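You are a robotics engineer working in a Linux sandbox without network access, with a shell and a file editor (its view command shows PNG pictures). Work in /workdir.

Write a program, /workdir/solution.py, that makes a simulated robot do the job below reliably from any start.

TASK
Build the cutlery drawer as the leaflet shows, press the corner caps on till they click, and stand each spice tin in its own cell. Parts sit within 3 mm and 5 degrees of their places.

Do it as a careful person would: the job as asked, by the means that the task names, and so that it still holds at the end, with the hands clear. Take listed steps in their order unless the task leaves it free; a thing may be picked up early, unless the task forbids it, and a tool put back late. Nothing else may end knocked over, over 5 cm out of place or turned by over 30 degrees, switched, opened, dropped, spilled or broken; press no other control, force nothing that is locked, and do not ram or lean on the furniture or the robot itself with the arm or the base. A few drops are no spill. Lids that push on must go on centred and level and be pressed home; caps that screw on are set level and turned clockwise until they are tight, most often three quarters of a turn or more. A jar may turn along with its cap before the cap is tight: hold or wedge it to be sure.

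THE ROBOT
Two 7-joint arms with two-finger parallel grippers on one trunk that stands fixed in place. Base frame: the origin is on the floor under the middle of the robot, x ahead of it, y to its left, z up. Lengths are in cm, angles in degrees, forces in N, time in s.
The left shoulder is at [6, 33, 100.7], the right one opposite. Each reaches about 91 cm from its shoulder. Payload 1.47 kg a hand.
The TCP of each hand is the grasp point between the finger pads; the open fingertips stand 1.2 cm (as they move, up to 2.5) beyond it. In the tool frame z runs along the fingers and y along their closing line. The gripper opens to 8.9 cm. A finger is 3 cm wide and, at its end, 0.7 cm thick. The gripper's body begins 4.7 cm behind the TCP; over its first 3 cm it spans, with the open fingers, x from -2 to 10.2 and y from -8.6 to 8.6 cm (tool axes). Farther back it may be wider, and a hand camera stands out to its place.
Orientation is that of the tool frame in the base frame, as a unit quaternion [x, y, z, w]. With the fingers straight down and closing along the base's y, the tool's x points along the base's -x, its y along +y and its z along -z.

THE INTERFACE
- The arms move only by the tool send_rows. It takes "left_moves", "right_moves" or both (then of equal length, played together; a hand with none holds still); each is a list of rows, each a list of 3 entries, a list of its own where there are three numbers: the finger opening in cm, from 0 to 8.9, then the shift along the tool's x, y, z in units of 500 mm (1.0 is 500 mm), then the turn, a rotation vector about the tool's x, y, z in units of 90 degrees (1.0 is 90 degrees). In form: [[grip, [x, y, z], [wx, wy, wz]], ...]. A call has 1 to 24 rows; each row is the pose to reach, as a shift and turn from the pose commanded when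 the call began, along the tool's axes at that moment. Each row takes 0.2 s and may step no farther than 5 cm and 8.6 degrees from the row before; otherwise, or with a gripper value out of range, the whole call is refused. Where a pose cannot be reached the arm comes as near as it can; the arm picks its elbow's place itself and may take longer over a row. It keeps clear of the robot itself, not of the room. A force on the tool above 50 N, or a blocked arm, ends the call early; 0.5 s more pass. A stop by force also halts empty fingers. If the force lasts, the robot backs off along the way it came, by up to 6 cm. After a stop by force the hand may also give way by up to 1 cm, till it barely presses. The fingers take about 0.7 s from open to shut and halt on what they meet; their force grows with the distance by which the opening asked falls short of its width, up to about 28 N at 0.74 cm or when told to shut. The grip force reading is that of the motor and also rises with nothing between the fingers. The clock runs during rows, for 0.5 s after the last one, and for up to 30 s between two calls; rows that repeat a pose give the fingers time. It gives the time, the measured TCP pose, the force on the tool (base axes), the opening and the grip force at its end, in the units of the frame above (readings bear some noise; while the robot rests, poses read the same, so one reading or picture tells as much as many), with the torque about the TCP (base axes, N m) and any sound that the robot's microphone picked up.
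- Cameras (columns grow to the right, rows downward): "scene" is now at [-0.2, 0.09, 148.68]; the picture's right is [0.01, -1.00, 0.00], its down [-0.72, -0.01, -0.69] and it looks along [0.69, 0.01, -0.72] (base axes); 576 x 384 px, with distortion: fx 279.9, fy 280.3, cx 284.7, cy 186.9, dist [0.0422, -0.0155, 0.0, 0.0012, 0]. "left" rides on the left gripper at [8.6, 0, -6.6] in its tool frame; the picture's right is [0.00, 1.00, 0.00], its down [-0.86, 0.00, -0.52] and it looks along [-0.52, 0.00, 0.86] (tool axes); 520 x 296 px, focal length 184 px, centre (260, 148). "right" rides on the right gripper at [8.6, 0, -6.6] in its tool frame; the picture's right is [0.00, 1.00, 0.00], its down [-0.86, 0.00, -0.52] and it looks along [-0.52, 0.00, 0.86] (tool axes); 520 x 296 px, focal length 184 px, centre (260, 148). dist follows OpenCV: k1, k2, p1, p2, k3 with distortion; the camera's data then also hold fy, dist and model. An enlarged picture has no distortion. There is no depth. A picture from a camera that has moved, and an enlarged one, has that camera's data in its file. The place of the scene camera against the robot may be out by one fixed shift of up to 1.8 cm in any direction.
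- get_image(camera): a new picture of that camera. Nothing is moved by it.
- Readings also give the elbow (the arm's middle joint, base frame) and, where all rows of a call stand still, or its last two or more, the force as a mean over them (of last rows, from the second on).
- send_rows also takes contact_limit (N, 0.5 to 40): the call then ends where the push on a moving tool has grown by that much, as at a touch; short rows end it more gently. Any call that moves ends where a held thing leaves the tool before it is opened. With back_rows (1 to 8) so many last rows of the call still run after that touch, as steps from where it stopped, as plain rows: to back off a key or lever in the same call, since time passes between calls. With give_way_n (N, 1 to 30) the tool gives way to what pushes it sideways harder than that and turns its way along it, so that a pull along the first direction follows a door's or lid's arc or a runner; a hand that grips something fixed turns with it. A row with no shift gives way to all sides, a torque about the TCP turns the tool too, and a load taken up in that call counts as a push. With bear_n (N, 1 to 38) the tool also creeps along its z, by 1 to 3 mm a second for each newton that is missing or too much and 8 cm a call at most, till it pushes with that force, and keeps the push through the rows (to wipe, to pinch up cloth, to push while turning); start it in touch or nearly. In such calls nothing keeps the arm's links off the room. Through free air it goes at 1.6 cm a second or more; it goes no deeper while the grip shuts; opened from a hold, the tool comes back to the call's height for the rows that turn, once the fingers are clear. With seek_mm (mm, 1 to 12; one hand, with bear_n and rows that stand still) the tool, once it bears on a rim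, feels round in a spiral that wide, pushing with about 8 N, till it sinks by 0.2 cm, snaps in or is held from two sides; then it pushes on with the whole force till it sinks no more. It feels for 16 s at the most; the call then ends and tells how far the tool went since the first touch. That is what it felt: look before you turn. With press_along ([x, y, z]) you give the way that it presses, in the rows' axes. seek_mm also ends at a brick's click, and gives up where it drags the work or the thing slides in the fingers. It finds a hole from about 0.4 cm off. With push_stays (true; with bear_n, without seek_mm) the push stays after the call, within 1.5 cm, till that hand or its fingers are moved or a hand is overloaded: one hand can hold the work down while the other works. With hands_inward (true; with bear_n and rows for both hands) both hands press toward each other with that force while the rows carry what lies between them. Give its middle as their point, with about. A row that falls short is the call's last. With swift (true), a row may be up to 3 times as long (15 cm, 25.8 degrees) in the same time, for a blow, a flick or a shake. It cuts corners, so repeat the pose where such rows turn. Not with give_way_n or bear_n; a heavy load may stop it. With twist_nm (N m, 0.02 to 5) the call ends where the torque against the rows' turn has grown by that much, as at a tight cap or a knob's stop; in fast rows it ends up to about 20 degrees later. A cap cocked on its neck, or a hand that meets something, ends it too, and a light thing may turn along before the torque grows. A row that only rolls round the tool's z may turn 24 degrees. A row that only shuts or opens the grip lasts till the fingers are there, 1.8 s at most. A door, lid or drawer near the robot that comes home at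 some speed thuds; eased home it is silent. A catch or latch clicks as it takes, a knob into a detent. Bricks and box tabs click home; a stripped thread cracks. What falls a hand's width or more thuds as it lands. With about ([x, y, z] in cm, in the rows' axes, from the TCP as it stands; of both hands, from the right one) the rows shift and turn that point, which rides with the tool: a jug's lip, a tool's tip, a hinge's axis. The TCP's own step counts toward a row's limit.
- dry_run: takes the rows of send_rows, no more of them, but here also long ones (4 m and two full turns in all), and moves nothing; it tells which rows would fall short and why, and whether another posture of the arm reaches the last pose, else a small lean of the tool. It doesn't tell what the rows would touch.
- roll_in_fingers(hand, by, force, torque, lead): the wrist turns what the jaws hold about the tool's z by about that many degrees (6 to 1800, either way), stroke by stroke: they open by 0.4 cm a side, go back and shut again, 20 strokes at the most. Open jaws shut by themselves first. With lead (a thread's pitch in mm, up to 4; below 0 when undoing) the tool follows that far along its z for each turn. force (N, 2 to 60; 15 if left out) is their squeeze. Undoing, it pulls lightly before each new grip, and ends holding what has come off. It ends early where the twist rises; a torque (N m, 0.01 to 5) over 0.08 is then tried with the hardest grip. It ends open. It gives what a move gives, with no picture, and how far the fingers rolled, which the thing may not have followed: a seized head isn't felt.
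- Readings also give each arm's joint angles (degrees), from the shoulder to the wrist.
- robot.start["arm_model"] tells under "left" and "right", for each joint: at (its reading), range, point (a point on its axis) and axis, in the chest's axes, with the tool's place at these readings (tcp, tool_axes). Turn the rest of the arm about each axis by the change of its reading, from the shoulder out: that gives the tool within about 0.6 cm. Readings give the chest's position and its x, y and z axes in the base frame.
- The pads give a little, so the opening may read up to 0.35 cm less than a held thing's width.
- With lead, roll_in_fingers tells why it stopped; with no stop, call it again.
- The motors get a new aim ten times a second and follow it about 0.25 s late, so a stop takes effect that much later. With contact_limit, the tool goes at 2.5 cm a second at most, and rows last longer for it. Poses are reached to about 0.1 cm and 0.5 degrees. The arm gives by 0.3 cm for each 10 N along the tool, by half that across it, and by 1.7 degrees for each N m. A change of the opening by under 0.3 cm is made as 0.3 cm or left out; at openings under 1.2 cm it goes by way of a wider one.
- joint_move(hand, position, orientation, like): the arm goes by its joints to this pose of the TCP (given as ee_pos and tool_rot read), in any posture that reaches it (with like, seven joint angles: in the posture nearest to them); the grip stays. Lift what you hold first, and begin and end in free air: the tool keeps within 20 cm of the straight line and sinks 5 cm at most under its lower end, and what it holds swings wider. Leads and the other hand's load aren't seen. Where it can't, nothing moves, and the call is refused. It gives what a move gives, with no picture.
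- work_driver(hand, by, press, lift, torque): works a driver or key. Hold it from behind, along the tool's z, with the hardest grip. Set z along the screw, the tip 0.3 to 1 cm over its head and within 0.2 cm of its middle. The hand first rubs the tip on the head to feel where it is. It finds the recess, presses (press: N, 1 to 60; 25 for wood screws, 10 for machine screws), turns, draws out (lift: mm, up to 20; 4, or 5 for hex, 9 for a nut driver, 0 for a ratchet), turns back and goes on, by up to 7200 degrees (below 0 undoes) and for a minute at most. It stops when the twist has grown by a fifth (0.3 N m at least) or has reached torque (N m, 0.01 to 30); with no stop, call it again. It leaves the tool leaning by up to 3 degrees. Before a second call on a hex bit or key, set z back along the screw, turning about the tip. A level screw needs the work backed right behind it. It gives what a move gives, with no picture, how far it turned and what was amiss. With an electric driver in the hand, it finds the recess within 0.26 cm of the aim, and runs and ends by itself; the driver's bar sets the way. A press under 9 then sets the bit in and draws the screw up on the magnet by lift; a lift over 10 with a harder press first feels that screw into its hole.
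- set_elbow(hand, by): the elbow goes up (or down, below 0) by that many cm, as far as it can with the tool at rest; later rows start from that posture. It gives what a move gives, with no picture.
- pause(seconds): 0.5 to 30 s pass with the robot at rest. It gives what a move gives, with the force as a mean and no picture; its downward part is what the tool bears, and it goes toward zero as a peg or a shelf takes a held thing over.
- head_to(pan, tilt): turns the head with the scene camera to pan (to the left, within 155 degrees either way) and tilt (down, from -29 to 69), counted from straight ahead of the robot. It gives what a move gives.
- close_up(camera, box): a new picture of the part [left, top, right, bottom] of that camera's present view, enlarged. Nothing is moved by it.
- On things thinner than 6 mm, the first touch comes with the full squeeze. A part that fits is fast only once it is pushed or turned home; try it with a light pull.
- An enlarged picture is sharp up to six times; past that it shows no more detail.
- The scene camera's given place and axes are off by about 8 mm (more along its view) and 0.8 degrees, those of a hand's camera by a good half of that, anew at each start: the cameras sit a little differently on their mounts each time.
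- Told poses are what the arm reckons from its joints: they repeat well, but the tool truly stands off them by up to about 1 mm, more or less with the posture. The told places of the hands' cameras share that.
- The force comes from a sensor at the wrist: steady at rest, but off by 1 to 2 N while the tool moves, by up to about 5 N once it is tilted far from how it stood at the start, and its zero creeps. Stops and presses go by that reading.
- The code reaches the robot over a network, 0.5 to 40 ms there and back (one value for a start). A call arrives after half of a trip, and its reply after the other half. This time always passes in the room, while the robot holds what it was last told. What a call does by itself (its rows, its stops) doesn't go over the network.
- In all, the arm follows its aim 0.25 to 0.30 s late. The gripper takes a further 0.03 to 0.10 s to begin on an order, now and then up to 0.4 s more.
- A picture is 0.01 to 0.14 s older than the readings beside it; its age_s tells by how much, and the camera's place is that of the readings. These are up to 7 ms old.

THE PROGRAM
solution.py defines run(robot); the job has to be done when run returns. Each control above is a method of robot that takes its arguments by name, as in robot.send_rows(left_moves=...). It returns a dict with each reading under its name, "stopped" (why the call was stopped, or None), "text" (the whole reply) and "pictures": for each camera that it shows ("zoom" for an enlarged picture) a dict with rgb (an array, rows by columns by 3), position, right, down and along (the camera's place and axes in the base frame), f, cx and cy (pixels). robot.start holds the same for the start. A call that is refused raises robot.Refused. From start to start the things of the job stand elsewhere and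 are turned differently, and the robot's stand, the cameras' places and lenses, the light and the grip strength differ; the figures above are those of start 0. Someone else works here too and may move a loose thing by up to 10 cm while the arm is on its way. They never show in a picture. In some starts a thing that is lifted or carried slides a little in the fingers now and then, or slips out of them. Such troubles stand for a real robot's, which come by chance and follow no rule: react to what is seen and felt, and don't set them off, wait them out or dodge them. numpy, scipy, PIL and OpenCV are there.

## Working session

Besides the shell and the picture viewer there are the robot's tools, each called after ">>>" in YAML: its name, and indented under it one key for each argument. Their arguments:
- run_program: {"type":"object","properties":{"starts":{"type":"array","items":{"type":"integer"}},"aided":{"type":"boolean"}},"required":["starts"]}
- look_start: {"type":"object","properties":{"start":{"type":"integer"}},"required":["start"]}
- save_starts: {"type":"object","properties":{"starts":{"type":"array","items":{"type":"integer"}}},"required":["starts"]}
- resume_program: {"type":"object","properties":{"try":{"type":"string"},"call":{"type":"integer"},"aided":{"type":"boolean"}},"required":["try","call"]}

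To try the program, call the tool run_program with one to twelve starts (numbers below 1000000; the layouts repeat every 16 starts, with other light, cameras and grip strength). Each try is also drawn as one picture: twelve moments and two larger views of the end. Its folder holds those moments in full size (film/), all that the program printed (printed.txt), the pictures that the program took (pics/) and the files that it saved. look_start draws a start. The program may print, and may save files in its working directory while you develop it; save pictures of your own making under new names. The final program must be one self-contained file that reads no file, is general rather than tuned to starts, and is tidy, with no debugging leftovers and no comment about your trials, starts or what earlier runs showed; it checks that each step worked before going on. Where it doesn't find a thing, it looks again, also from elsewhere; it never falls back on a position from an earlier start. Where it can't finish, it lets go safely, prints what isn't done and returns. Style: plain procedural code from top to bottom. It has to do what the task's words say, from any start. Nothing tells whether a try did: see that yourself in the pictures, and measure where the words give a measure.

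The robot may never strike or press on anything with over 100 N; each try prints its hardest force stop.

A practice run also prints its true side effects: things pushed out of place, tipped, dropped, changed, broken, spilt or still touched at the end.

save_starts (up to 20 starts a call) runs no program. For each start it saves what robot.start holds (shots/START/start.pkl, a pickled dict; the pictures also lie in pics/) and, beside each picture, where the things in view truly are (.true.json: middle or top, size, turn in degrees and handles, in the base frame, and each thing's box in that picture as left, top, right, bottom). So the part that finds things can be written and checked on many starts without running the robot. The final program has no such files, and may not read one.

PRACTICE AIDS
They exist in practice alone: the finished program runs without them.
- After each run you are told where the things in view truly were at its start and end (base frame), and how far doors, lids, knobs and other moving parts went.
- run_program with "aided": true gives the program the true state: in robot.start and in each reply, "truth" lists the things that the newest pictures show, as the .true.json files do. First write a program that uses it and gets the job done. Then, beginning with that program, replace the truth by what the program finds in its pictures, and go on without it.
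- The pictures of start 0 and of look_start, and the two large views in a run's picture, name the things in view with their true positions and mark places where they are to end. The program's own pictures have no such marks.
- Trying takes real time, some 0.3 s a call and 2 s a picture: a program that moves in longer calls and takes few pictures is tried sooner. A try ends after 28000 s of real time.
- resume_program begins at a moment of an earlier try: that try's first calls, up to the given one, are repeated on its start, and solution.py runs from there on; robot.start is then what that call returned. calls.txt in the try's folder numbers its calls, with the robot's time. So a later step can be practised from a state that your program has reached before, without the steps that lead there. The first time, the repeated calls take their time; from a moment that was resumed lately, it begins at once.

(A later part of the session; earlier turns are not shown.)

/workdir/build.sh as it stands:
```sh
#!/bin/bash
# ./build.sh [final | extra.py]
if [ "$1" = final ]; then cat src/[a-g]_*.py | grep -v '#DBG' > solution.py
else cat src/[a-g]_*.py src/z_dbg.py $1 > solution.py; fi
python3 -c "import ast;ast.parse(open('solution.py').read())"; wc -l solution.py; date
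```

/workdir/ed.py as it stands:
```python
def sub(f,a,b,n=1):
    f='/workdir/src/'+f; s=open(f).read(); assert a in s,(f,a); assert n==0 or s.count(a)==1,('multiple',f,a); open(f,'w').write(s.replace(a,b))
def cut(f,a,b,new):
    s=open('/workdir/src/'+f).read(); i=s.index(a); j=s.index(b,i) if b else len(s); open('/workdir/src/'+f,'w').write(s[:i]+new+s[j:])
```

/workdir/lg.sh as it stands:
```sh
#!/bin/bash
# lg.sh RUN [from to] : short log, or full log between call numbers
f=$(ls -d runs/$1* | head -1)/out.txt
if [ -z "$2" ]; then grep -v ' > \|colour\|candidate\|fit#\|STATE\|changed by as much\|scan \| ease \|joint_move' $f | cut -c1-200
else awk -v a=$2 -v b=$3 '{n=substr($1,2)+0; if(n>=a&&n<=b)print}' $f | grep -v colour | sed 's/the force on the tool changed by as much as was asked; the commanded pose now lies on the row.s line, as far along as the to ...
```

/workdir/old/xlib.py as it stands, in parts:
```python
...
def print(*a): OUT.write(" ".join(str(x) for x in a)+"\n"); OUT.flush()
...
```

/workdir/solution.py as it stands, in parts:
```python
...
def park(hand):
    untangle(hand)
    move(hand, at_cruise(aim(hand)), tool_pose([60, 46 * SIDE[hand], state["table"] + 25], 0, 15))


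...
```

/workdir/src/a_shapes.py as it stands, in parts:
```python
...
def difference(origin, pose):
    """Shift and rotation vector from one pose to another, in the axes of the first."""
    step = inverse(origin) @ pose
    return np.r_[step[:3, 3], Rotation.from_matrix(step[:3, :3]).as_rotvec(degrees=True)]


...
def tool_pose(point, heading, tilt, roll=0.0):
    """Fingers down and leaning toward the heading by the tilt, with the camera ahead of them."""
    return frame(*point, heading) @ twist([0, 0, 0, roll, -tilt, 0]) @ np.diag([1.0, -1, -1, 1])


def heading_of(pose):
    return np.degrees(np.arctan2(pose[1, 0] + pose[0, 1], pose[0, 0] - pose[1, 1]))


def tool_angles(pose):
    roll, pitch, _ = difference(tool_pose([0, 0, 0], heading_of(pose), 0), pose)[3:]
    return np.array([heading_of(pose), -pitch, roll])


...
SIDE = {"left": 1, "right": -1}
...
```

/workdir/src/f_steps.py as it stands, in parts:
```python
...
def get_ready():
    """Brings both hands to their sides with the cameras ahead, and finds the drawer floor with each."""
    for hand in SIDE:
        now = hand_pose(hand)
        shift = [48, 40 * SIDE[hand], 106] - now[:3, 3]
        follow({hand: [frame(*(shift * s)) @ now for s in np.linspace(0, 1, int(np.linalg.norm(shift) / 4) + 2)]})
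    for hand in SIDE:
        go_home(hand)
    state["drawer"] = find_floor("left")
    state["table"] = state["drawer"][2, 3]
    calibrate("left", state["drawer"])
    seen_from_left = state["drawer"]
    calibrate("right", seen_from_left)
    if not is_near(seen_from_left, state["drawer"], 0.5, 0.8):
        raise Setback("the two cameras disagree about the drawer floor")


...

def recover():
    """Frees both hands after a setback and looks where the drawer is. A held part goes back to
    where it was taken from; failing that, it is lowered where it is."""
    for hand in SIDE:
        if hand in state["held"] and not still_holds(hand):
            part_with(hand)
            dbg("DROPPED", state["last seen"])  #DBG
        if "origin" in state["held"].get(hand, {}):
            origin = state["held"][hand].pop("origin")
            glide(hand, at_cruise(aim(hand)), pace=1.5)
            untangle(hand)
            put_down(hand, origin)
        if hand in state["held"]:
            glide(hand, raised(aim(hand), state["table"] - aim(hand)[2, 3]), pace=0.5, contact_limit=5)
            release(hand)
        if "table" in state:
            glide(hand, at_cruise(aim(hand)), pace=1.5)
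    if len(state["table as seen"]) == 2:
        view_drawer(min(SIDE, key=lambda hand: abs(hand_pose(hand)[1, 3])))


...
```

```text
truly, at the start (base frame, cm): drawer floor middle [68.2, -1.2, 76.5], turned -89.0 degrees; corner post middle [52.9, 34.0, 77.4], turned -109.0 degrees; corner post middle [58.5, 36.5, 77.4], turned -62.0 degrees; corner post middle [75.4, 37.5, 77.4], turned -93.0 degrees; corner post middle [87.3, 35.1, 77.4], turned -65.0 degrees; long drawer wall middle [69.5, 20.2, 77.4], turned 0.0 degrees; short drawer wall middle [69.5, 28.2, 77.4], turned 0.0 degrees; long drawer wall middle [69.5, 24.2, 77.4], turned 0.0 degrees; short drawer wall middle [69.5, 32.2, 77.4], turned 0.0 degrees; oak cross rail middle [69.5, -22.2, 77.4], turned 0.0 degrees; oak divider middle [69.5, -26.2, 77.4], turned 0.0 degrees; oak divider middle [69.5, -30.2, 77.4], turned 0.0 degrees; oak divider middle [69.5, -34.2, 77.4], turned 0.0 degrees; paprika tin middle [72.2, -43.9, 78.0], turned -83.0 degrees; turmeric tin middle [55.5, -43.4, 78.0], turned -125.0 degrees; basil tin middle [88.0, -31.3, 78.0], turned -91.0 degrees
truly, at the end (base frame, cm): drawer floor middle [68.2, -1.2, 76.5], turned -89.0 degrees; corner post middle [52.9, 34.0, 77.4], turned -109.0 degrees; corner post middle [58.5, 36.5, 77.4], turned -62.0 degrees; corner post middle [75.4, 37.5, 77.4], turned -93.0 degrees; corner post middle [87.3, 35.1, 77.4], turned -65.0 degrees; long drawer wall middle [69.5, 20.2, 77.4], turned 0.0 degrees; short drawer wall middle [69.5, 28.2, 77.4], turned 0.0 degrees; long drawer wall middle [69.5, 24.2, 77.4], turned 0.0 degrees; short drawer wall middle [69.5, 32.2, 77.4], turned 0.0 degrees; oak cross rail middle [69.5, -22.2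, 77.4], turned 0.0 degrees; oak divider middle [69.5, -26.2, 77.4], turned 0.0 degrees; oak divider middle [69.5, -30.2, 77.4], turned 0.0 degrees; oak divider middle [69.5, -34.2, 77.4], turned 0.0 degrees; paprika tin middle [72.2, -43.9, 78.0], turned -83.0 degrees; turmeric tin middle [55.5, -43.4, 78.0], turned -125.0 degrees; basil tin middle [88.0, -31.3, 78.0], turned -91.0 degrees
finding the floor: send_rows was refused: row 1 steps farther than a row can; nothing move
finding the floor: send_rows was refused: row 1 steps farther than a row can; nothing move
finding the floor: send_rows was refused: row 1 steps farther than a row can; nothing move
finding the floor: send_rows was refused: row 1 steps farther than a row can; nothing move
finding the floor: send_rows was refused: row 1 steps farther than a row can; nothing move
finding the floor: send_rows was refused: row 1 steps farther than a row can; nothing move
finding the floor: send_rows was refused: row 1 steps farther than a row can; nothing move
finding the floor: send_rows was refused: row 1 steps farther than a row can; nothing move
finding the floor: send_rows was refused: row 1 steps farther than a row can; nothing move
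finding the floor: send_rows was refused: row 1 steps farther than a row can; nothing move
Traceback (most recent call last):
  File "solution.py", line 1790, in run
    achieve("clearing the hands", finish)
    ~~~~~~~^^^^^^^^^^^^^^^^^^^^^^^^^^^^^^
  File "solution.py", line 1754, in achieve
    action(*arguments)
    ~~~~~~^^^^^^^^^^^^
  File "solution.py", line 1774, in finish
    park(hand)
    ~~~~^^^^^^
  File "solution.py", line 534, in park
    move(hand, at_cruise(aim(hand)), tool_pose([60, 46 * SIDE[hand], state["table"] + 25], 0, 15))
               ~~~~~~~~~^^^^^^^^^^^
  File "solution.py", line 486, in at_cruise
    return raised(pose, max(0, state["table"] + CRUISE - lowest))
                               ~~~~~^^^^^^^^^
KeyError: 'table'

start 7: the program crashed; ended at 70 s after 50 calls; force stops 0; side effects: none; picture: runs/024_start7/film.png
truly, at the start (base frame, cm): drawer floor middle [68.3, -2.4, 76.5], turned -88.0 degrees; corner post middle [52.6, 34.6, 77.4], turned -75.0 degrees; corner post middle [65.6, 38.8, 77.4], turned -116.0 degrees; corner post middle [75.6, 37.6, 77.4], turned -80.0 degrees; corner post middle [84.8, 37.4, 77.4], turned -74.0 degrees; long drawer wall middle [69.5, 20.2, 77.4], turned 0.0 degrees; short drawer wall middle [69.5, 28.2, 77.4], turned 0.0 degrees; long drawer wall middle [69.5, 24.2, 77.4], turned 0.0 degrees; short drawer wall middle [69.5, 32.2, 77.4], turned 0.0 degrees; oak cross rail middle [69.5, -22.2, 77.4], turned 0.0 degrees; oak divider middle [69.5, -26.2, 77.4], turned 0.0 degrees; oak divider middle [69.5, -30.2, 77.4], turned 0.0 degrees; oak divider middle [69.5, -34.2, 77.4], turned 0.0 degrees; paprika tin middle [73.9, -41.8, 78.0], turned -87.0 degrees;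 turmeric tin middle [58.4, -42.6, 78.0], turned -114.0 degrees; basil tin middle [91.5, -34.9, 78.0], turned -112.0 degrees
truly, at the end (base frame, cm): drawer floor middle [68.3, -2.4, 76.5], turned -88.0 degrees; corner post middle [52.6, 34.6, 77.4], turned -75.0 degrees; corner post middle [65.6, 38.8, 77.4], turned -116.0 degrees; corner post middle [75.6, 37.6, 77.4], turned -80.0 degrees; corner post middle [84.8, 37.4, 77.4], turned -74.0 degrees; long drawer wall middle [69.5, 20.2, 77.4], turned 0.0 degrees; short drawer wall middle [69.5, 28.2, 77.4], turned 0.0 degrees; long drawer wall middle [69.5, 24.2, 77.4], turned 0.0 degrees; short drawer wall middle [69.5, 32.2, 77.4], turned 0.0 degrees; oak cross rail middle [69.5, -22.2, 77.4], turned 0.0 degrees; oak divider middle [69.5, -26.2, 77.4], turned 0.0 degrees; oak divider middle [69.5, -30.2, 77.4], turned 0.0 degrees; oak divider middle [69.5, -34.2, 77.4], turned 0.0 degrees; paprika tin middle [73.9, -41.8, 78.0], turned -87.0 degrees; turmeric tin middle [58.4, -42.6, 78.0], turned -114.0 degrees; basil tin middle [91.5, -34.9, 78.0], turned -112.0 degrees
finding the floor: send_rows was refused: row 1 steps farther than a row can; nothing move
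finding the floor: send_rows was refused: row 1 steps farther than a row can; nothing move
finding the floor: send_rows was refused: row 1 steps farther than a row can; nothing move
finding the floor: send_rows was refused: row 1 steps farther than a row can; nothing move
finding the floor: send_rows was refused: row 1 steps farther than a row can; nothing move
finding the floor: send_rows was refused: row 1 steps farther than a row can; nothing move
finding the floor: send_rows was refused: row 1 steps farther than a row can; nothing move
finding the floor: send_rows was refused: row 1 steps farther than a row can; nothing move
finding the floor: send_rows was refused: row 1 steps farther than a row can; nothing move
finding the floor: send_rows was refused: row 1 steps farther than a row can; nothing move
Traceback (most recent call last):
  File "solution.py", line 1790, in run
    achieve("clearing the hands", finish)
    ~~~~~~~^^^^^^^^^^^^^^^^^^^^^^^^^^^^^^
  File "solution.py", line 1754, in achieve
    action(*arguments)
    ~~~~~~^^^^^^^^^^^^
  File "solution.py", line 1774, in finish
    park(hand)
    ~~~~^^^^^^
  File "solution.py", line 534, in park
    move(hand, at_cruise(aim(hand)), tool_pose([60, 46 * SIDE[hand], state["table"] + 25], 0, 15))
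               ~~~~~~~~~^^^^^^^^^^^
  File "solution.py", line 486, in at_cruise
    return raised(pose, max(0, state["table"] + CRUISE - lowest))
                               ~~~~~^^^^^^^^^
KeyError: 'table'

start 8: the program crashed; ended at 71 s after 50 calls; force stops 0; side effects: none; picture: runs/024_start8/film.png
truly, at the start (base frame, cm): drawer floor middle [68.0, -1.0, 76.5], turned -93.0 degrees; corner post middle [54.1, 35.1, 77.4], turned -118.0 degrees; corner post middle [65.7, 38.7, 77.4], turned -95.0 degrees; corner post middle [70.8, 38.4, 77.4], turned -76.0 degrees; corner post middle [86.1, 35.2, 77.4], turned -116.0 degrees; long drawer wall middle [69.5, 20.2, 77.4], turned 0.0 degrees; short drawer wall middle [69.5, 28.2, 77.4], turned 0.0 degrees; long drawer wall middle [69.5, 24.2, 77.4], turned 0.0 degrees; short drawer wall middle [69.5, 32.2, 77.4], turned 0.0 degrees; oak cross rail middle [69.5, -22.2, 77.4], turned 0.0 degrees; oak divider middle [69.5, -26.2, 77.4], turned 0.0 degrees; oak divider middle [69.5, -30.2, 77.4], turned 0.0 degrees; oak divider middle [70.1, -34.2, 77.4], turned 1.0 degrees; paprika tin middle [73.3, -40.1, 78.0], turned -94.0 degrees; turmeric tin middle [56.7, -46.1, 78.0], turned -111.0 degrees; basil tin middle [85.7, -44.9, 78.0], turned -74.0 degrees
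truly, at the end (base frame, cm): drawer floor middle [68.0, -1.0, 76.5], turned -93.0 degrees; corner post middle [54.1, 35.1, 77.4], turned -118.0 degrees; corner post middle [65.7, 38.7, 77.4], turned -95.0 degrees; corner post middle [70.8, 38.4, 77.4], turned -76.0 degrees; corner post middle [86.1, 35.2, 77.4], turned -116.0 degrees; long drawer wall middle [69.5, 20.2, 77.4], turned 0.0 degrees; short drawer wall middle [69.5, 28.2, 77.4], turned 0.0 degrees; long drawer wall middle [69.5, 24.2, 77.4], turned 0.0 degrees; short drawer wall middle [69.5, 32.2, 77.4], turned 0.0 degrees; oak cross rail middle [69.5, -22.2, 77.4], turned 0.0 degrees; oak divider middle [69.5, -26.2, 77.4], turned 0.0 degrees; oak divider middle [69.5, -30.2, 77.4], turned 0.0 degrees; oak divider middle [70.1, -34.2, 77.4], turned 1.0 degrees; paprika tin middle [73.3, -40.1, 78.0], turned -94.0 degrees; turmeric tin middle [56.7, -46.1, 78.0], turned -111.0 degrees; basil tin middle [85.7, -44.9, 78.0], turned -74.0 degrees
finding the floor: send_rows was refused: row 1 steps farther than a row can; nothing move
finding the floor: send_rows was refused: row 1 steps farther than a row can; nothing move
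finding the floor: send_rows was refused: row 1 steps farther than a row can; nothing move
finding the floor: send_rows was refused: row 1 steps farther than a row can; nothing move
finding the floor: send_rows was refused: row 1 steps farther than a row can; nothing move
finding the floor: send_rows was refused: row 1 steps farther than a row can; nothing move
finding the floor: send_rows was refused: row 1 steps farther than a row can; nothing move
finding the floor: send_rows was refused: row 1 steps farther than a row can; nothing move
finding the floor: send_rows was refused: row 1 steps farther than a row can; nothing move
finding the floor: send_rows was refused: row 1 steps farther than a row can; nothing move
Traceback (most recent call last):
  File "solution.py", line 1790, in run
    achieve("clearing the hands", finish)
    ~~~~~~~^^^^^^^^^^^^^^^^^^^^^^^^^^^^^^
  File "solution.py", line 1754, in achieve
    action(*arguments)
    ~~~~~~^^^^^^^^^^^^
  File "solution.py", line 1774, in finish
    park(hand)
    ~~~~^^^^^^
  File "solution.py", line 534, in park
    move(hand, at_cruise(aim(hand)), tool_pose([60, 46 * SIDE[hand], state["table"] + 25], 0, 15))
               ~~~~~~~~~^^^^^^^^^^^
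  File "solution.py", line 486, in at_cruise
    return raised(pose, max(0, state["table"] + CRUISE - lowest))
                               ~~~~~^^^^^^^^^
KeyError: 'table'

start 9: the program crashed; ended at 74 s after 50 calls; force stops 0; side effects: none; picture: runs/024_start9/film.png
truly, at the start (base frame, cm): drawer floor middle [68.4, -1.4, 76.5], turned -89.0 degrees; corner post middle [54.2, 38.0, 77.4], turned -71.0 degrees; corner post middle [65.7, 37.6, 77.4], turned -104.0 degrees; corner post middle [71.6, 37.8, 77.4], turned -73.0 degrees; corner post middle [91.8, 24.8, 77.4], turned -58.0 degrees; long drawer wall middle [69.5, 20.2, 77.4], turned 0.0 degrees; short drawer wall middle [69.5, 28.2, 77.4], turned 0.0 degrees; long drawer wall middle [69.5, 24.2, 77.4], turned 0.0 degrees; short drawer wall middle [69.5, 32.2, 77.4], turned 0.0 degrees; oak cross rail middle [69.5, -22.2, 77.4], turned 0.0 degrees; oak divider middle [69.5, -26.2, 77.4], turned 0.0 degrees; oak divider middle [69.5, -30.2, 77.4], turned 0.0 degrees; oak divider middle [69.5, -34.2, 77.4], turned 0.0 degrees; turmeric tin middle [58.7, -41.6, 78.0], turned -83.0 degrees; basil tin middle [85.5, -41.9, 78.0], turned -123.0 degrees; pepper tin middle [67.1, -46.8, 78.0], turned -118.0 degrees
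truly, at the end (base frame, cm): drawer floor middle [68.4, -1.4, 76.5], turned -89.0 degrees; corner post middle [54.2, 38.0, 77.4], turned -71.0 degrees; corner post middle [65.7, 37.6, 77.4], turned -104.0 degrees; corner post middle [71.6, 37.8, 77.4], turned -73.0 degrees; corner post middle [91.8, 24.8, 77.4], turned -58.0 degrees; long drawer wall middle [69.5, 20.2, 77.4], turned 0.0 degrees; short drawer wall middle [69.5, 28.2, 77.4], turned 0.0 degrees; long drawer wall middle [69.5, 24.2, 77.4], turned 0.0 degrees; short drawer wall middle [69.5, 32.2, 77.4], turned 0.0 degrees; oak cross rail middle [69.5, -22.2, 77.4], turned 0.0 degrees; oak divider middle [69.5, -26.2, 77.4], turned 0.0 degrees; oak divider middle [69.5, -30.2, 77.4], turned 0.0 degrees; oak divider middle [69.5, -34.2, 77.4], turned 0.0 degrees; paprika tin middle [74.6, -41.8, 78.0], turned -111.0 degrees; turmeric tin middle [58.7, -41.6, 78.0], turned -83.0 degrees; basil tin middle [85.5, -41.9, 78.0], turned -123.0 degrees
finding the floor: send_rows was refused: row 1 steps farther than a row can; nothing move
finding the floor: send_rows was refused: row 1 steps farther than a row can; nothing move
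finding the floor: send_rows was refused: row 1 steps farther than a row can; nothing move
finding the floor: send_rows was refused: row 1 steps farther than a row can; nothing move
finding the floor: send_rows was refused: row 1 steps farther than a row can; nothing move
finding the floor: send_rows was refused: row 1 steps farther than a row can; nothing move
finding the floor: send_rows was refused: row 1 steps farther than a row can; nothing move
finding the floor: send_rows was refused: row 1 steps farther than a row can; nothing move
finding the floor: send_rows was refused: row 1 steps farther than a row can; nothing move
finding the floor: send_rows was refused: row 1 steps farther than a row can; nothing move
Traceback (most recent call last):
  File "solution.py", line 1790, in run
    achieve("clearing the hands", finish)
    ~~~~~~~^^^^^^^^^^^^^^^^^^^^^^^^^^^^^^
  File "solution.py", line 1754, in achieve
    action(*arguments)
    ~~~~~~^^^^^^^^^^^^
  File "solution.py", line 1774, in finish
    park(hand)
    ~~~~^^^^^^
  File "solution.py", line 534, in park
    move(hand, at_cruise(aim(hand)), tool_pose([60, 46 * SIDE[hand], state["table"] + 25], 0, 15))
               ~~~~~~~~~^^^^^^^^^^^
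  File "solution.py", line 486, in at_cruise
    return raised(pose, max(0, state["table"] + CRUISE - lowest))
                               ~~~~~^^^^^^^^^
KeyError: 'table'

start 10: the program crashed; ended at 71 s after 50 calls; force stops 0; side effects: none; picture: runs/024_start10/film.png
truly, at the start (base frame, cm): drawer floor middle [65.0, 0.1, 76.5], turned -91.0 degrees; corner post middle [56.5, 37.8, 77.4], turned -108.0 degrees; corner post middle [65.2, 37.0, 77.4], turned -96.0 degrees; corner post middle [75.8, 38.1, 77.4], turned -76.0 degrees; corner post middle [87.5, 38.7, 77.4], turned -60.0 degrees; long drawer wall middle [69.5, 20.2, 77.4], turned 0.0 degrees; short drawer wall middle [69.5, 28.2, 77.4], turned 0.0 degrees; long drawer wall middle [69.5, 24.2, 77.4], turned 0.0 degrees; short drawer wall middle [69.5, 32.2, 77.4], turned 0.0 degrees; oak cross rail middle [69.5, -22.2, 77.4], turned 0.0 degrees; oak divider middle [69.5, -26.2, 77.4], turned 0.0 degrees; oak divider middle [68.7, -30.2, 77.4], turned -1.0 degrees; oak divider middle [69.5, -34.2, 77.4], turned 0.0 degrees; paprika tin middle [74.5, -44.0, 78.0], turned -78.0 degrees; turmeric tin middle [56.2, -46.6, 78.0], turned -73.0 degrees; basil tin middle [85.5, -45.2, 78.0], turned -86.0 degrees
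truly, at the end (base frame, cm): drawer floor middle [65.0, 0.1, 76.5], turned -91.0 degrees; corner post middle [56.5, 37.8, 77.4], turned -108.0 degrees; corner post middle [65.2, 37.0, 77.4], turned -96.0 degrees; corner post middle [75.8, 38.1, 77.4], turned -76.0 degrees; corner post middle [87.5, 38.7, 77.4], turned -60.0 degrees; long drawer wall middle [69.5, 20.2, 77.4], turned 0.0 degrees; short drawer wall middle [69.5, 28.2, 77.4], turned 0.0 degrees; long drawer wall middle [69.5, 24.2, 77.4], turned 0.0 degrees; short drawer wall middle [69.5, 32.2, 77.4], turned 0.0 degrees; oak cross rail middle [69.5, -22.2, 77.4], turned 0.0 degrees; oak divider middle [69.5, -26.2, 77.4], turned 0.0 degrees; oak divider middle [68.7, -30.2, 77.4], turned -1.0 degrees; oak divider middle [69.5, -34.2, 77.4], turned 0.0 degrees; paprika tin middle [74.5, -44.0, 78.0], turned -78.0 degrees; turmeric tin middle [56.2, -46.6, 78.0], turned -73.0 degrees; basil tin middle [85.5, -45.2, 78.0], turned -86.0 degrees
finding the floor: send_rows was refused: row 1 steps farther than a row can; nothing move
finding the floor: send_rows was refused: row 1 steps farther than a row can; nothing move
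finding the floor: send_rows was refused: row 1 steps farther than a row can; nothing move
finding the floor: send_rows was refused: row 1 steps farther than a row can; nothing move
finding the floor: send_rows was refused: row 1 steps farther than a row can; nothing move
finding the floor: send_rows was refused: row 1 steps farther than a row can; nothing move
finding the floor: send_rows was refused: row 1 steps farther than a row can; nothing move
finding the floor: send_rows was refused: row 1 steps farther than a row can; nothing move
finding the floor: send_rows was refused: row 1 steps farther than a row can; nothing move
finding the floor: send_rows was refused: row 1 steps farther than a row can; nothing move
Traceback (most recent call last):
  File "solution.py", line 1790, in run
    achieve("clearing the hands", finish)
    ~~~~~~~^^^^^^^^^^^^^^^^^^^^^^^^^^^^^^
  File "solution.py", line 1754, in achieve
    action(*arguments)
    ~~~~~~^^^^^^^^^^^^
  File "solution.py", line 1774, in finish
    park(hand)
    ~~~~^^^^^^
  File "solution.py", line 534, in park
    move(hand, at_cruise(aim(hand)), tool_pose([60, 46 * SIDE[hand], state["table"] + 25], 0, 15))
               ~~~~~~~~~^^^^^^^^^^^
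  File "solution.py", line 486, in at_cruise
    return raised(pose, max(0, state["table"] + CRUISE - lowest))
                               ~~~~~^^^^^^^^^
KeyError: 'table'

start 11: the program crashed; ended at 76 s after 50 calls; force stops 0; side effects: none; picture: runs/024_start11/film.png
truly, at the start (base frame, cm): drawer floor middle [66.6, 0.4, 76.5], turned -96.0 degrees; corner post middle [55.3, 36.1, 77.4], turned -56.0 degrees; corner post middle [64.0, 37.9, 77.4], turned -117.0 degrees; corner post middle [76.6, 38.4, 77.4], turned -82.0 degrees; corner post middle [85.5, 38.7, 77.4], turned -65.0 degrees; long drawer wall middle [69.5, 20.2, 77.4], turned 0.0 degrees; short drawer wall middle [69.5, 28.2, 77.4], turned 0.0 degrees; long drawer wall middle [69.5, 24.2, 77.4], turned 0.0 degrees; short drawer wall middle [69.5, 32.2, 77.4], turned 0.0 degrees; oak cross rail middle [69.5, -22.2, 77.4], turned 0.0 degrees; oak divider middle [69.5, -26.2, 77.4], turned 0.0 degrees; oak divider middle [69.5, -30.2, 77.4], turned 0.0 degrees; oak divider middle [69.5, -34.2, 77.4], turned 0.0 degrees; paprika tin middle [73.5, -46.1, 78.0], turned -83.0 degrees; turmeric tin middle [56.2, -40.7, 78.0], turned -108.0 degrees; basil tin middle [89.6, -41.4, 78.0], turned -91.0 degrees
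truly, at the end (base frame, cm): drawer floor middle [66.6, 0.4, 76.5], turned -96.0 degrees; corner post middle [55.3, 36.1, 77.4], turned -56.0 degrees; corner post middle [64.0, 37.9, 77.4], turned -117.0 degrees; corner post middle [76.6, 38.4, 77.4], turned -82.0 degrees; corner post middle [85.5, 38.7, 77.4], turned -65.0 degrees; long drawer wall middle [69.5, 20.2, 77.4], turned 0.0 degrees; short drawer wall middle [69.5, 28.2, 77.4], turned 0.0 degrees; long drawer wall middle [69.5, 24.2, 77.4], turned 0.0 degrees; short drawer wall middle [69.5, 32.2, 77.4], turned 0.0 degrees; oak cross rail middle [69.5, -22.2, 77.4], turned 0.0 degrees; oak divider middle [69.5, -26.2, 77.4], turned 0.0 degrees; oak divider middle [69.5, -30.2, 77.4], turned 0.0 degrees; oak divider middle [69.5, -34.2, 77.4], turned 0.0 degrees; paprika tin middle [73.5, -46.1, 78.0], turned -83.0 degrees; turmeric tin middle [56.2, -40.7, 78.0], turned -108.0 degrees; basil tin middle [89.6, -41.4, 78.0], turned -91.0 degrees
finding the floor: send_rows was refused: row 1 steps farther than a row can; nothing move
finding the floor: send_rows was refused: row 1 steps farther than a row can; nothing move
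finding the floor: send_rows was refused: row 1 steps farther than a row can; nothing move
finding the floor: send_rows was refused: row 1 steps farther than a row can; nothing move
finding the floor: send_rows was refused: row 1 steps farther than a row can; nothing move
finding the floor: send_rows was refused: row 1 steps farther than a row can; nothing move
finding the floor: send_rows was refused: row 1 steps farther than a row can; nothing move
finding the floor: send_rows was refused: row 1 steps farther than a row can; nothing move
finding the floor: send_rows was refused: row 1 steps farther than a row can; nothing move
finding the floor: send_rows was refused: row 1 steps farther than a row can; nothing move
Traceback (most recent call last):
  File "solution.py", line 1790, in run
    achieve("clearing the hands", finish)
    ~~~~~~~^^^^^^^^^^^^^^^^^^^^^^^^^^^^^^
  File "solution.py", line 1754, in achieve
    action(*arguments)
    ~~~~~~^^^^^^^^^^^^
  File "solution.py", line 1774, in finish
    park(hand)
    ~~~~^^^^^^
  File "solution.py", line 534, in park
    move(hand, at_cruise(aim(hand)), tool_pose([60, 46 * SIDE[hand], state["table"] + 25], 0, 15))
               ~~~~~~~~~^^^^^^^^^^^
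  File "solution.py", line 486, in at_cruise
    return raised(pose, max(0, state["table"] + CRUISE - lowest))
                               ~~~~~^^^^^^^^^
KeyError: 'table'

start 12: the program crashed; ended at 71 s after 50 calls; force stops 0; side effects: none; picture: runs/024_start12/film.png
truly, at the start (base frame, cm): drawer floor middle [66.2, -2.0, 76.5], turned -86.0 degrees; corner post middle [60.4, 38.4, 77.4], turned -58.0 degrees; corner post middle [65.9, 37.3, 77.4], turned -81.0 degrees; corner post middle [86.2, 28.8, 77.4], turned -74.0 degrees; corner post middle [88.5, 39.4, 77.4], turned -107.0 degrees; long drawer wall middle [69.5, 20.2, 77.4], turned 0.0 degrees; short drawer wall middle [69.5, 28.2, 77.4], turned 0.0 degrees; long drawer wall middle [69.5, 24.2, 77.4], turned 0.0 degrees; short drawer wall middle [69.5, 32.2, 77.4], turned 0.0 degrees; oak cross rail middle [69.5, -22.2, 77.4], turned 0.0 degrees; oak divider middle [69.5, -26.2, 77.4], turned 0.0 degrees; oak divider middle [69.5, -30.2, 77.4], turned 0.0 degrees; oak divider middle [69.5, -34.2, 77.4], turned 0.0 degrees; paprika tin middle [73.4, -43.7, 78.0], turned -90.0 degrees; turmeric tin middle [57.3, -44.1, 78.0], turned -121.0 degrees; basil tin middle [85.0, -40.7, 78.0], turned -57.0 degrees
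truly, at the end (base frame, cm): drawer floor middle [66.2, -2.0, 76.5], turned -86.0 degrees; corner post middle [60.4, 38.4, 77.4], turned -58.0 degrees; corner post middle [65.9, 37.3, 77.4], turned -81.0 degrees; corner post middle [86.2, 28.8, 77.4], turned -74.0 degrees; corner post middle [88.5, 39.4, 77.4], turned -107.0 degrees; long drawer wall middle [69.5, 20.2, 77.4], turned 0.0 degrees; short drawer wall middle [69.5, 28.2, 77.4], turned 0.0 degrees; long drawer wall middle [69.5, 24.2, 77.4], turned 0.0 degrees; short drawer wall middle [69.5, 32.2, 77.4], turned 0.0 degrees; oak cross rail middle [69.5, -22.2, 77.4], turned 0.0 degrees; oak divider middle [69.5, -26.2, 77.4], turned 0.0 degrees; oak divider middle [69.5, -30.2, 77.4], turned 0.0 degrees; oak divider middle [69.5, -34.2, 77.4], turned 0.0 degrees; paprika tin middle [73.4, -43.7, 78.0], turned -90.0 degrees; turmeric tin middle [57.3, -44.1, 78.0], turned -121.0 degrees; basil tin middle [85.0, -40.7, 78.0], turned -57.0 degrees
finding the floor: send_rows was refused: row 1 steps farther than a row can; nothing move
finding the floor: send_rows was refused: row 1 steps farther than a row can; nothing move
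finding the floor: send_rows was refused: row 1 steps farther than a row can; nothing move
finding the floor: send_rows was refused: row 1 steps farther than a row can; nothing move
finding the floor: send_rows was refused: row 1 steps farther than a row can; nothing move
finding the floor: send_rows was refused: row 1 steps farther than a row can; nothing move
finding the floor: send_rows was refused: row 1 steps farther than a row can; nothing move
finding the floor: send_rows was refused: row 1 steps farther than a row can; nothing move
finding the floor: send_rows was refused: row 1 steps farther than a row can; nothing move
finding the floor: send_rows was refused: row 1 steps farther than a row can; nothing move
Traceback (most recent call last):
  File "solution.py", line 1790, in run
    achieve("clearing the hands", finish)
    ~~~~~~~^^^^^^^^^^^^^^^^^^^^^^^^^^^^^^
  File "solution.py", line 1754, in achieve
    action(*arguments)
    ~~~~~~^^^^^^^^^^^^
  File "solution.py", line 1774, in finish
    park(hand)
    ~~~~^^^^^^
  File "solution.py", line 534, in park
    move(hand, at_cruise(aim(hand)), tool_pose([60, 46 * SIDE[hand], state["table"] + 25], 0, 15))
               ~~~~~~~~~^^^^^^^^^^^
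  File "solution.py", line 486, in at_cruise
    return raised(pose, max(0, state["table"] + CRUISE - lowest))
                               ~~~~~^^^^^^^^^
KeyError: 'table'

start 13: the program crashed; ended at 70 s after 50 calls; force stops 0; side effects: none; picture: runs/024_start13/film.png
truly, at the start (base frame, cm): drawer floor middle [67.0, -1.7, 76.5], turned -92.0 degrees; corner post middle [53.4, 30.0, 77.4], turned -79.0 degrees; corner post middle [69.0, 39.0, 77.4], turned -77.0 degrees; corner post middle [62.2, 37.5, 77.4], turned -75.0 degrees; corner post middle [75.7, 38.0, 77.4], turned -102.0 degrees; long drawer wall middle [69.5, 20.2, 77.4], turned 0.0 degrees; short drawer wall middle [69.5, 28.2, 77.4], turned 0.0 degrees; long drawer wall middle [69.5, 24.2, 77.4], turned 0.0 degrees; short drawer wall middle [69.5, 32.2, 77.4], turned 0.0 degrees; oak cross rail middle [69.5, -22.2, 77.4], turned 0.0 degrees; oak divider middle [69.5, -26.2, 77.4], turned 0.0 degrees; oak divider middle [69.5, -30.2, 77.4], turned 0.0 degrees; oak divider middle [69.5, -34.2, 77.4], turned 0.0 degrees; paprika tin middle [73.0, -46.5, 78.0], turned -98.0 degrees; turmeric tin middle [54.5, -40.8, 78.0], turned -89.0 degrees; pepper tin middle [62.9, -42.7, 78.0], turned -103.0 degrees
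truly, at the end (base frame, cm): drawer floor middle [67.0, -1.7, 76.5], turned -92.0 degrees; corner post middle [53.4, 30.0, 77.4], turned -79.0 degrees; corner post middle [69.0, 39.0, 77.4], turned -77.0 degrees; corner post middle [62.2, 37.5, 77.4], turned -75.0 degrees; corner post middle [75.7, 38.0, 77.4], turned -102.0 degrees; long drawer wall middle [69.5, 20.2, 77.4], turned 0.0 degrees; short drawer wall middle [69.5, 28.2, 77.4], turned 0.0 degrees; long drawer wall middle [69.5, 24.2, 77.4], turned 0.0 degrees; short drawer wall middle [69.5, 32.2, 77.4], turned 0.0 degrees; oak cross rail middle [69.5, -22.2, 77.4], turned 0.0 degrees; oak divider middle [69.5, -26.2, 77.4], turned 0.0 degrees; oak divider middle [69.5, -30.2, 77.4], turned 0.0 degrees; oak divider middle [69.5, -34.2, 77.4], turned 0.0 degrees; paprika tin middle [73.0, -46.5, 78.0], turned -98.0 degrees; turmeric tin middle [54.5, -40.8, 78.0], turned -89.0 degrees; basil tin middle [86.0, -45.6, 78.0], turned -82.0 degrees
finding the floor: send_rows was refused: row 1 steps farther than a row can; nothing move
finding the floor: send_rows was refused: row 1 steps farther than a row can; nothing move
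finding the floor: send_rows was refused: row 1 steps farther than a row can; nothing move
finding the floor: send_rows was refused: row 1 steps farther than a row can; nothing move
finding the floor: send_rows was refused: row 1 steps farther than a row can; nothing move
finding the floor: send_rows was refused: row 1 steps farther than a row can; nothing move
finding the floor: send_rows was refused: row 1 steps farther than a row can; nothing move
finding the floor: send_rows was refused: row 1 steps farther than a row can; nothing move
finding the floor: send_rows was refused: row 1 steps farther than a row can; nothing move
finding the floor: send_rows was refused: row 1 steps farther than a row can; nothing move
Traceback (most recent call last):
  File "solution.py", line 1790, in run
    achieve("clearing the hands", finish)
    ~~~~~~~^^^^^^^^^^^^^^^^^^^^^^^^^^^^^^
  File "solution.py", line 1754, in achieve
    action(*arguments)
    ~~~~~~^^^^^^^^^^^^
  File "solution.py", line 1774, in finish
    park(hand)
    ~~~~^^^^^^
  File "solution.py", line 534, in park
    move(hand, at_cruise(aim(hand)), tool_pose([60, 46 * SIDE[hand], state["table"] + 25], 0, 15))
               ~~~~~~~~~^^^^^^^^^^^
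  File "solution.py", line 486, in at_cruise
    return raised(pose, max(0, state["table"] + CRUISE - lowest))
                               ~~~~~^^^^^^^^^
KeyError: 'table'

start 14: the program crashed; ended at 69 s after 50 calls; force stops 0; side effects: none; picture: runs/024_start14/film.png
truly, at the start (base frame, cm): drawer floor middle [67.0, -0.8, 76.5], turned -96.0 degrees; corner post middle [56.9, 38.2, 77.4], turned -126.0 degrees; corner post middle [66.1, 39.2, 77.4], turned -91.0 degrees; corner post middle [71.2, 38.7, 77.4], turned -95.0 degrees; corner post middle [85.1, 34.4, 77.4], turned -95.0 degrees; long drawer wall middle [69.5, 20.2, 77.4], turned 0.0 degrees; short drawer wall middle [69.5, 28.2, 77.4], turned 0.0 degrees; long drawer wall middle [69.5, 24.2, 77.4], turned 0.0 degrees; short drawer wall middle [69.5, 32.2, 77.4], turned 0.0 degrees; oak cross rail middle [69.5, -22.2, 77.4], turned 0.0 degrees; oak divider middle [69.5, -26.2, 77.4], turned 0.0 degrees; oak divider middle [69.5, -30.2, 77.4], turned 0.0 degrees; oak divider middle [69.5, -34.2, 77.4], turned 0.0 degrees; paprika tin middle [75.2, -43.2, 78.0], turned -81.0 degrees; turmeric tin middle [59.0, -46.0, 78.0], turned -88.0 degrees; basil tin middle [87.8, -41.0, 78.0], turned -85.0 degrees
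truly, at the end (base frame, cm): drawer floor middle [67.0, -0.8, 76.5], turned -96.0 degrees; corner post middle [56.9, 38.2, 77.4], turned -126.0 degrees; corner post middle [66.1, 39.2, 77.4], turned -91.0 degrees; corner post middle [71.2, 38.7, 77.4], turned -95.0 degrees; corner post middle [85.1, 34.4, 77.4], turned -95.0 degrees; long drawer wall middle [69.5, 20.2, 77.4], turned 0.0 degrees; short drawer wall middle [69.5, 28.2, 77.4], turned 0.0 degrees; long drawer wall middle [69.5, 24.2, 77.4], turned 0.0 degrees; short drawer wall middle [69.5, 32.2, 77.4], turned 0.0 degrees; oak cross rail middle [69.5, -22.2, 77.4], turned 0.0 degrees; oak divider middle [69.5, -26.2, 77.4], turned 0.0 degrees; oak divider middle [69.5, -30.2, 77.4], turned 0.0 degrees; oak divider middle [69.5, -34.2, 77.4], turned 0.0 degrees; paprika tin middle [75.2, -43.2, 78.0], turned -81.0 degrees; turmeric tin middle [59.0, -46.0, 78.0], turned -88.0 degrees; basil tin middle [87.8, -41.0, 78.0], turned -85.0 degrees
finding the floor: send_rows was refused: row 1 steps farther than a row can; nothing move
finding the floor: send_rows was refused: row 1 steps farther than a row can; nothing move
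finding the floor: send_rows was refused: row 1 steps farther than a row can; nothing move
finding the floor: send_rows was refused: row 1 steps farther than a row can; nothing move
finding the floor: send_rows was refused: row 1 steps farther than a row can; nothing move
finding the floor: send_rows was refused: row 1 steps farther than a row can; nothing move
finding the floor: send_rows was refused: row 1 steps farther than a row can; nothing move
finding the floor: send_rows was refused: row 1 steps farther than a row can; nothing move
finding the floor: send_rows was refused: row 1 steps farther than a row can; nothing move
finding the floor: send_rows was refused: row 1 steps farther than a row can; nothing move
Traceback (most recent call last):
  File "solution.py", line 1790, in run
    achieve("clearing the hands", finish)
    ~~~~~~~^^^^^^^^^^^^^^^^^^^^^^^^^^^^^^
  File "solution.py", line 1754, in achieve
    action(*arguments)
    ~~~~~~^^^^^^^^^^^^
  File "solution.py", line 1774, in finish
    park(hand)
    ~~~~^^^^^^
  File "solution.py", line 534, in park
    move(hand, at_cruise(aim(hand)), tool_pose([60, 46 * SIDE[hand], state["table"] + 25], 0, 15))
               ~~~~~~~~~^^^^^^^^^^^
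  File "solution.py", line 486, in at_cruise
    return raised(pose, max(0, state["table"] + CRUISE - lowest))
                               ~~~~~^^^^^^^^^
KeyError: 'table'
```

```bash
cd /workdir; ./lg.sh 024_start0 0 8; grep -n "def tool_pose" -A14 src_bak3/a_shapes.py
```

```text
[0 0s] STATE saved finding the floor
[1 2s] > left 7 [ 47.94 39.89 106.07] [179.89 0.34 0.23] e [-0.06 -0.11 0.07] [0. 0.23 0.11] 8.88 [0.2, -0.3, 0.1] [0.03, 0.03, 0.0] [ 80 -42 -64 110 -37 90 -158]
[2 4s] > right 8 [ 47.99 -39.99 105.98] [-179.89 -0.23 -0.11] e [-0.01 0.01 -0.02] [-359.89 -0.11 -0.11] 8.88 [0.0, 0.6, 0.4] [-0.07, 0.01, -0.01] [ 55 -20 -55 112 -16 80 -176]
[3 8s] joint_move left [-0.9, 0.8, -7.3, 103.4, 1.5, 65.9, -8.7]
[4 12s] joint_move right [5.2, 0.9, -13.6, 103.4, 1.8, 65.8, -8.9]
[4 12s] SETBACK finding the floor send_rows was refused: row 1 steps farther than a row can; nothing moved
[4 12s] STATE saved finding the floor
[5 14s] > left 4 [ 48.01 40.02 105.98] [-0.12 -9.98 0.24] e [ 0.01 0.02 -0.02] [0. 0. 0.] 8.88 [0.0, -0.3, 0.1] [0.05, 0.0, 0.01] [ -2 -18 -7 123 -1 65 -9]
[6 16s] > right 4 [ 47.98 -39.98 105.96] [ 0.12 -10.1 -0.01] e [-0.02 0.02 -0.04] [ 0. -0.11 -0. ] 8.88 [0.2, 0.4, 0.2] [-0.06, 0.04, -0.01] [ 4 -19 -12 123 -3 65 -7]
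[7 17s] joint_move left [-1.0, 0.9, -7.2, 103.3, 1.6, 65.9, -8.8]
[8 19s] joint_move right [-5.2, 0.8, -3.0, 103.6, 1.7, 65.8, -9.0]
[8 19s] SETBACK finding the floor send_rows was refused: row 1 steps farther than a row can; nothing moved
[8 19s] STATE saved finding the floor
62:def tool_pose(point, heading, tilt, roll=0.0):
63-    """Fingers down and leaning toward the heading by the tilt, with the camera ahead of them."""
64-    pose = frame(*point)
65-    pose[:3, :3] = Rotation.from_euler("ZYX", [heading, -tilt, 180 + roll], degrees=True).as_matrix()
66-    return pose
67-
68-
69-def tool_angles(pose):
70-    heading, pitch, roll = Rotation.from_matrix(pose[:3, :3]).as_euler("ZYX", degrees=True)
71-    return np.array([heading, -pitch, wrapped(roll - 180)])
72-
73-
74-# ---------------------------------------------------------------- the kit
75-
76-FLOOR_TOP = 1.6
```

```bash
cd /workdir && python3 - <<'E'
from ed import sub,cut
sub('a_shapes.py','''    roll, pitch, _ = difference(tool_pose([0, 0, 0], heading_of(pose), 0), pose)[3:]
    return np.array([heading_of(pose), -pitch, roll])''','''    roll, tilt, _ = difference(tool_pose([0, 0, 0], heading_of(pose), 0), pose)[3:]
    return np.array([heading_of(pose), tilt, roll])''')
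sub('f_steps.py','''    for hand in SIDE:
        park(hand)


def''' if False else '''        recover()
    for hand in SIDE:
        park(hand)''','''        recover()
    for hand in SIDE if "table" in state else ():
        park(hand)''')
E
./build.sh; python3 -c "
from solution import *
for a in [(10,20,5),(-120,60,-20),(0,0,90),(100,-30,0)]: print(a, tool_angles(tool_pose([1,2,3],*a)))
"; python3 -m pyflakes solution.py 2>&1 | head
```

```text
1855 solution.py
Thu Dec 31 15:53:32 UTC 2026
(10, 20, 5) [10. 20.  5.]
(-120, 60, -20) [-120.   60.  -20.]
(0, 0, 90) [ 0.  0. 90.]
(100, -30, 0) [100. -30.   0.]
python3.13: No module named pyflakes
```

>>> run_program:
  starts: [0,9]
  aided: true

```text
start 0: the program ran to its end; ended at 1216 s after 886 calls; force stops 0; side effects: none; picture: runs/025_start0/film.png
truly, at the start (base frame, cm): drawer floor middle [68.7, -1.2, 76.5], turned -91.0 degrees; corner post middle [59.1, 36.0, 77.4], turned -67.0 degrees; corner post middle [63.7, 38.9, 77.4], turned -88.0 degrees; corner post middle [70.5, 38.6, 77.4], turned -84.0 degrees; corner post middle [90.9, 38.1, 77.4], turned -55.0 degrees; long drawer wall middle [69.5, 20.2, 77.4], turned 0.0 degrees; short drawer wall middle [69.5, 28.2, 77.4], turned 0.0 degrees; long drawer wall middle [69.5, 24.2, 77.4], turned 0.0 degrees; short drawer wall middle [69.5, 32.2, 77.4], turned 0.0 degrees; oak cross rail middle [69.5, -22.2, 77.4], turned 0.0 degrees; oak divider middle [69.5, -26.2, 77.4], turned 0.0 degrees; oak divider middle [69.5, -30.2, 77.4], turned 0.0 degrees; oak divider middle [69.5, -34.2, 77.4], turned 0.0 degrees; paprika tin middle [74.3, -44.8, 78.0], turned -82.0 degrees; turmeric tin middle [63.7, -47.9, 78.0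], turned -92.0 degrees; basil tin middle [82.8, -45.6, 78.0], turned -87.0 degrees
truly, at the end (base frame, cm): drawer floor middle [65.0, -1.0, 76.5], turned -81.0 degrees; corner post middle [54.9, -17.8, 79.0], turned 6.0 degrees; corner post middle [50.3, 12.0, 79.0], turned -81.0 degrees; corner post middle [79.6, -14.0, 79.0], turned 99.0 degrees; corner post middle [75.0, 15.7, 79.0], turned -170.0 degrees; long drawer wall middle [52.6, -2.9, 78.6], turned -81.0 degrees; short drawer wall middle [62.7, 13.8, 78.6], turned 9.0 degrees; long drawer wall middle [77.4, 0.8, 78.6], turned -81.0 degrees; short drawer wall middle [67.2, -15.9, 78.6], turned 9.0 degrees; oak cross rail middle [71.7, 0.0, 78.6], turned 99.0 degrees; oak divider middle [63.8, 6.4, 78.6], turned 9.0 degrees; oak divider middle [66.1, -8.5, 78.6], turned 9.0 degrees; oak divider middle [65.0, -1.0, 78.6], turned 9.0 degrees; paprika tin middle [72.8, 11.6, 79.6], turned -44.0 degrees; turmeric tin middle [74.0, 4.1, 79.6], turned 20.0 degrees; basil tin middle [75.2, -3.3, 79.6], turned -40.0 degrees
pepper tin: the pepper is not where it was
The drawer is built and filled.

start 9: the program ran to its end; ended at 1163 s after 869 calls; force stops 0; side effects: none; picture: runs/025_start9/film.png
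truly, at the start (base frame, cm): drawer floor middle [68.4, -1.4, 76.5], turned -89.0 degrees; corner post middle [54.2, 38.0, 77.4], turned -71.0 degrees; corner post middle [65.7, 37.6, 77.4], turned -104.0 degrees; corner post middle [71.6, 37.8, 77.4], turned -73.0 degrees; corner post middle [91.8, 24.8, 77.4], turned -58.0 degrees; long drawer wall middle [69.5, 20.2, 77.4], turned 0.0 degrees; short drawer wall middle [69.5, 28.2, 77.4], turned 0.0 degrees; long drawer wall middle [69.5, 24.2, 77.4], turned 0.0 degrees; short drawer wall middle [69.5, 32.2, 77.4], turned 0.0 degrees; oak cross rail middle [69.5, -22.2, 77.4], turned 0.0 degrees; oak divider middle [69.5, -26.2, 77.4], turned 0.0 degrees; oak divider middle [69.5, -30.2, 77.4], turned 0.0 degrees; oak divider middle [69.5, -34.2, 77.4], turned 0.0 degrees; turmeric tin middle [58.7, -41.6, 78.0], turned -83.0 degrees; basil tin middle [85.5, -41.9, 78.0], turned -123.0 degrees; pepper tin middle [67.1, -46.8, 78.0], turned -118.0 degrees
truly, at the end (base frame, cm): drawer floor middle [64.8, -1.1, 76.5], turned -81.0 degrees; corner post middle [54.8, -17.8, 79.0], turned 9.0 degrees; corner post middle [50.1, 11.8, 79.0], turned -81.0 degrees; corner post middle [79.5, -13.9, 79.0], turned 99.0 degrees; corner post middle [74.9, 15.7, 79.0], turned -171.0 degrees; long drawer wall middle [52.5, -2.9, 78.6], turned -81.0 degrees; short drawer wall middle [67.1, -15.9, 78.6], turned 9.0 degrees; long drawer wall middle [77.2, 0.9, 78.6], turned -81.0 degrees; short drawer wall middle [62.5, 13.8, 78.6], turned 9.0 degrees; oak cross rail middle [71.6, 0.0, 78.6], turned 99.0 degrees; oak divider middle [63.7, 6.4, 78.6], turned 9.0 degrees; oak divider middle [64.9, -1.0, 78.6], turned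 9.0 degrees; oak divider middle [66.0, -8.4, 78.6], turned 9.0 degrees; paprika tin middle [72.7, 11.6, 79.6], turned -63.0 degrees; turmeric tin middle [73.8, 4.1, 79.6], turned 25.0 degrees; basil tin middle [75.0, -3.2, 79.6], turned -86.0 degrees
The drawer is built and filled.
```

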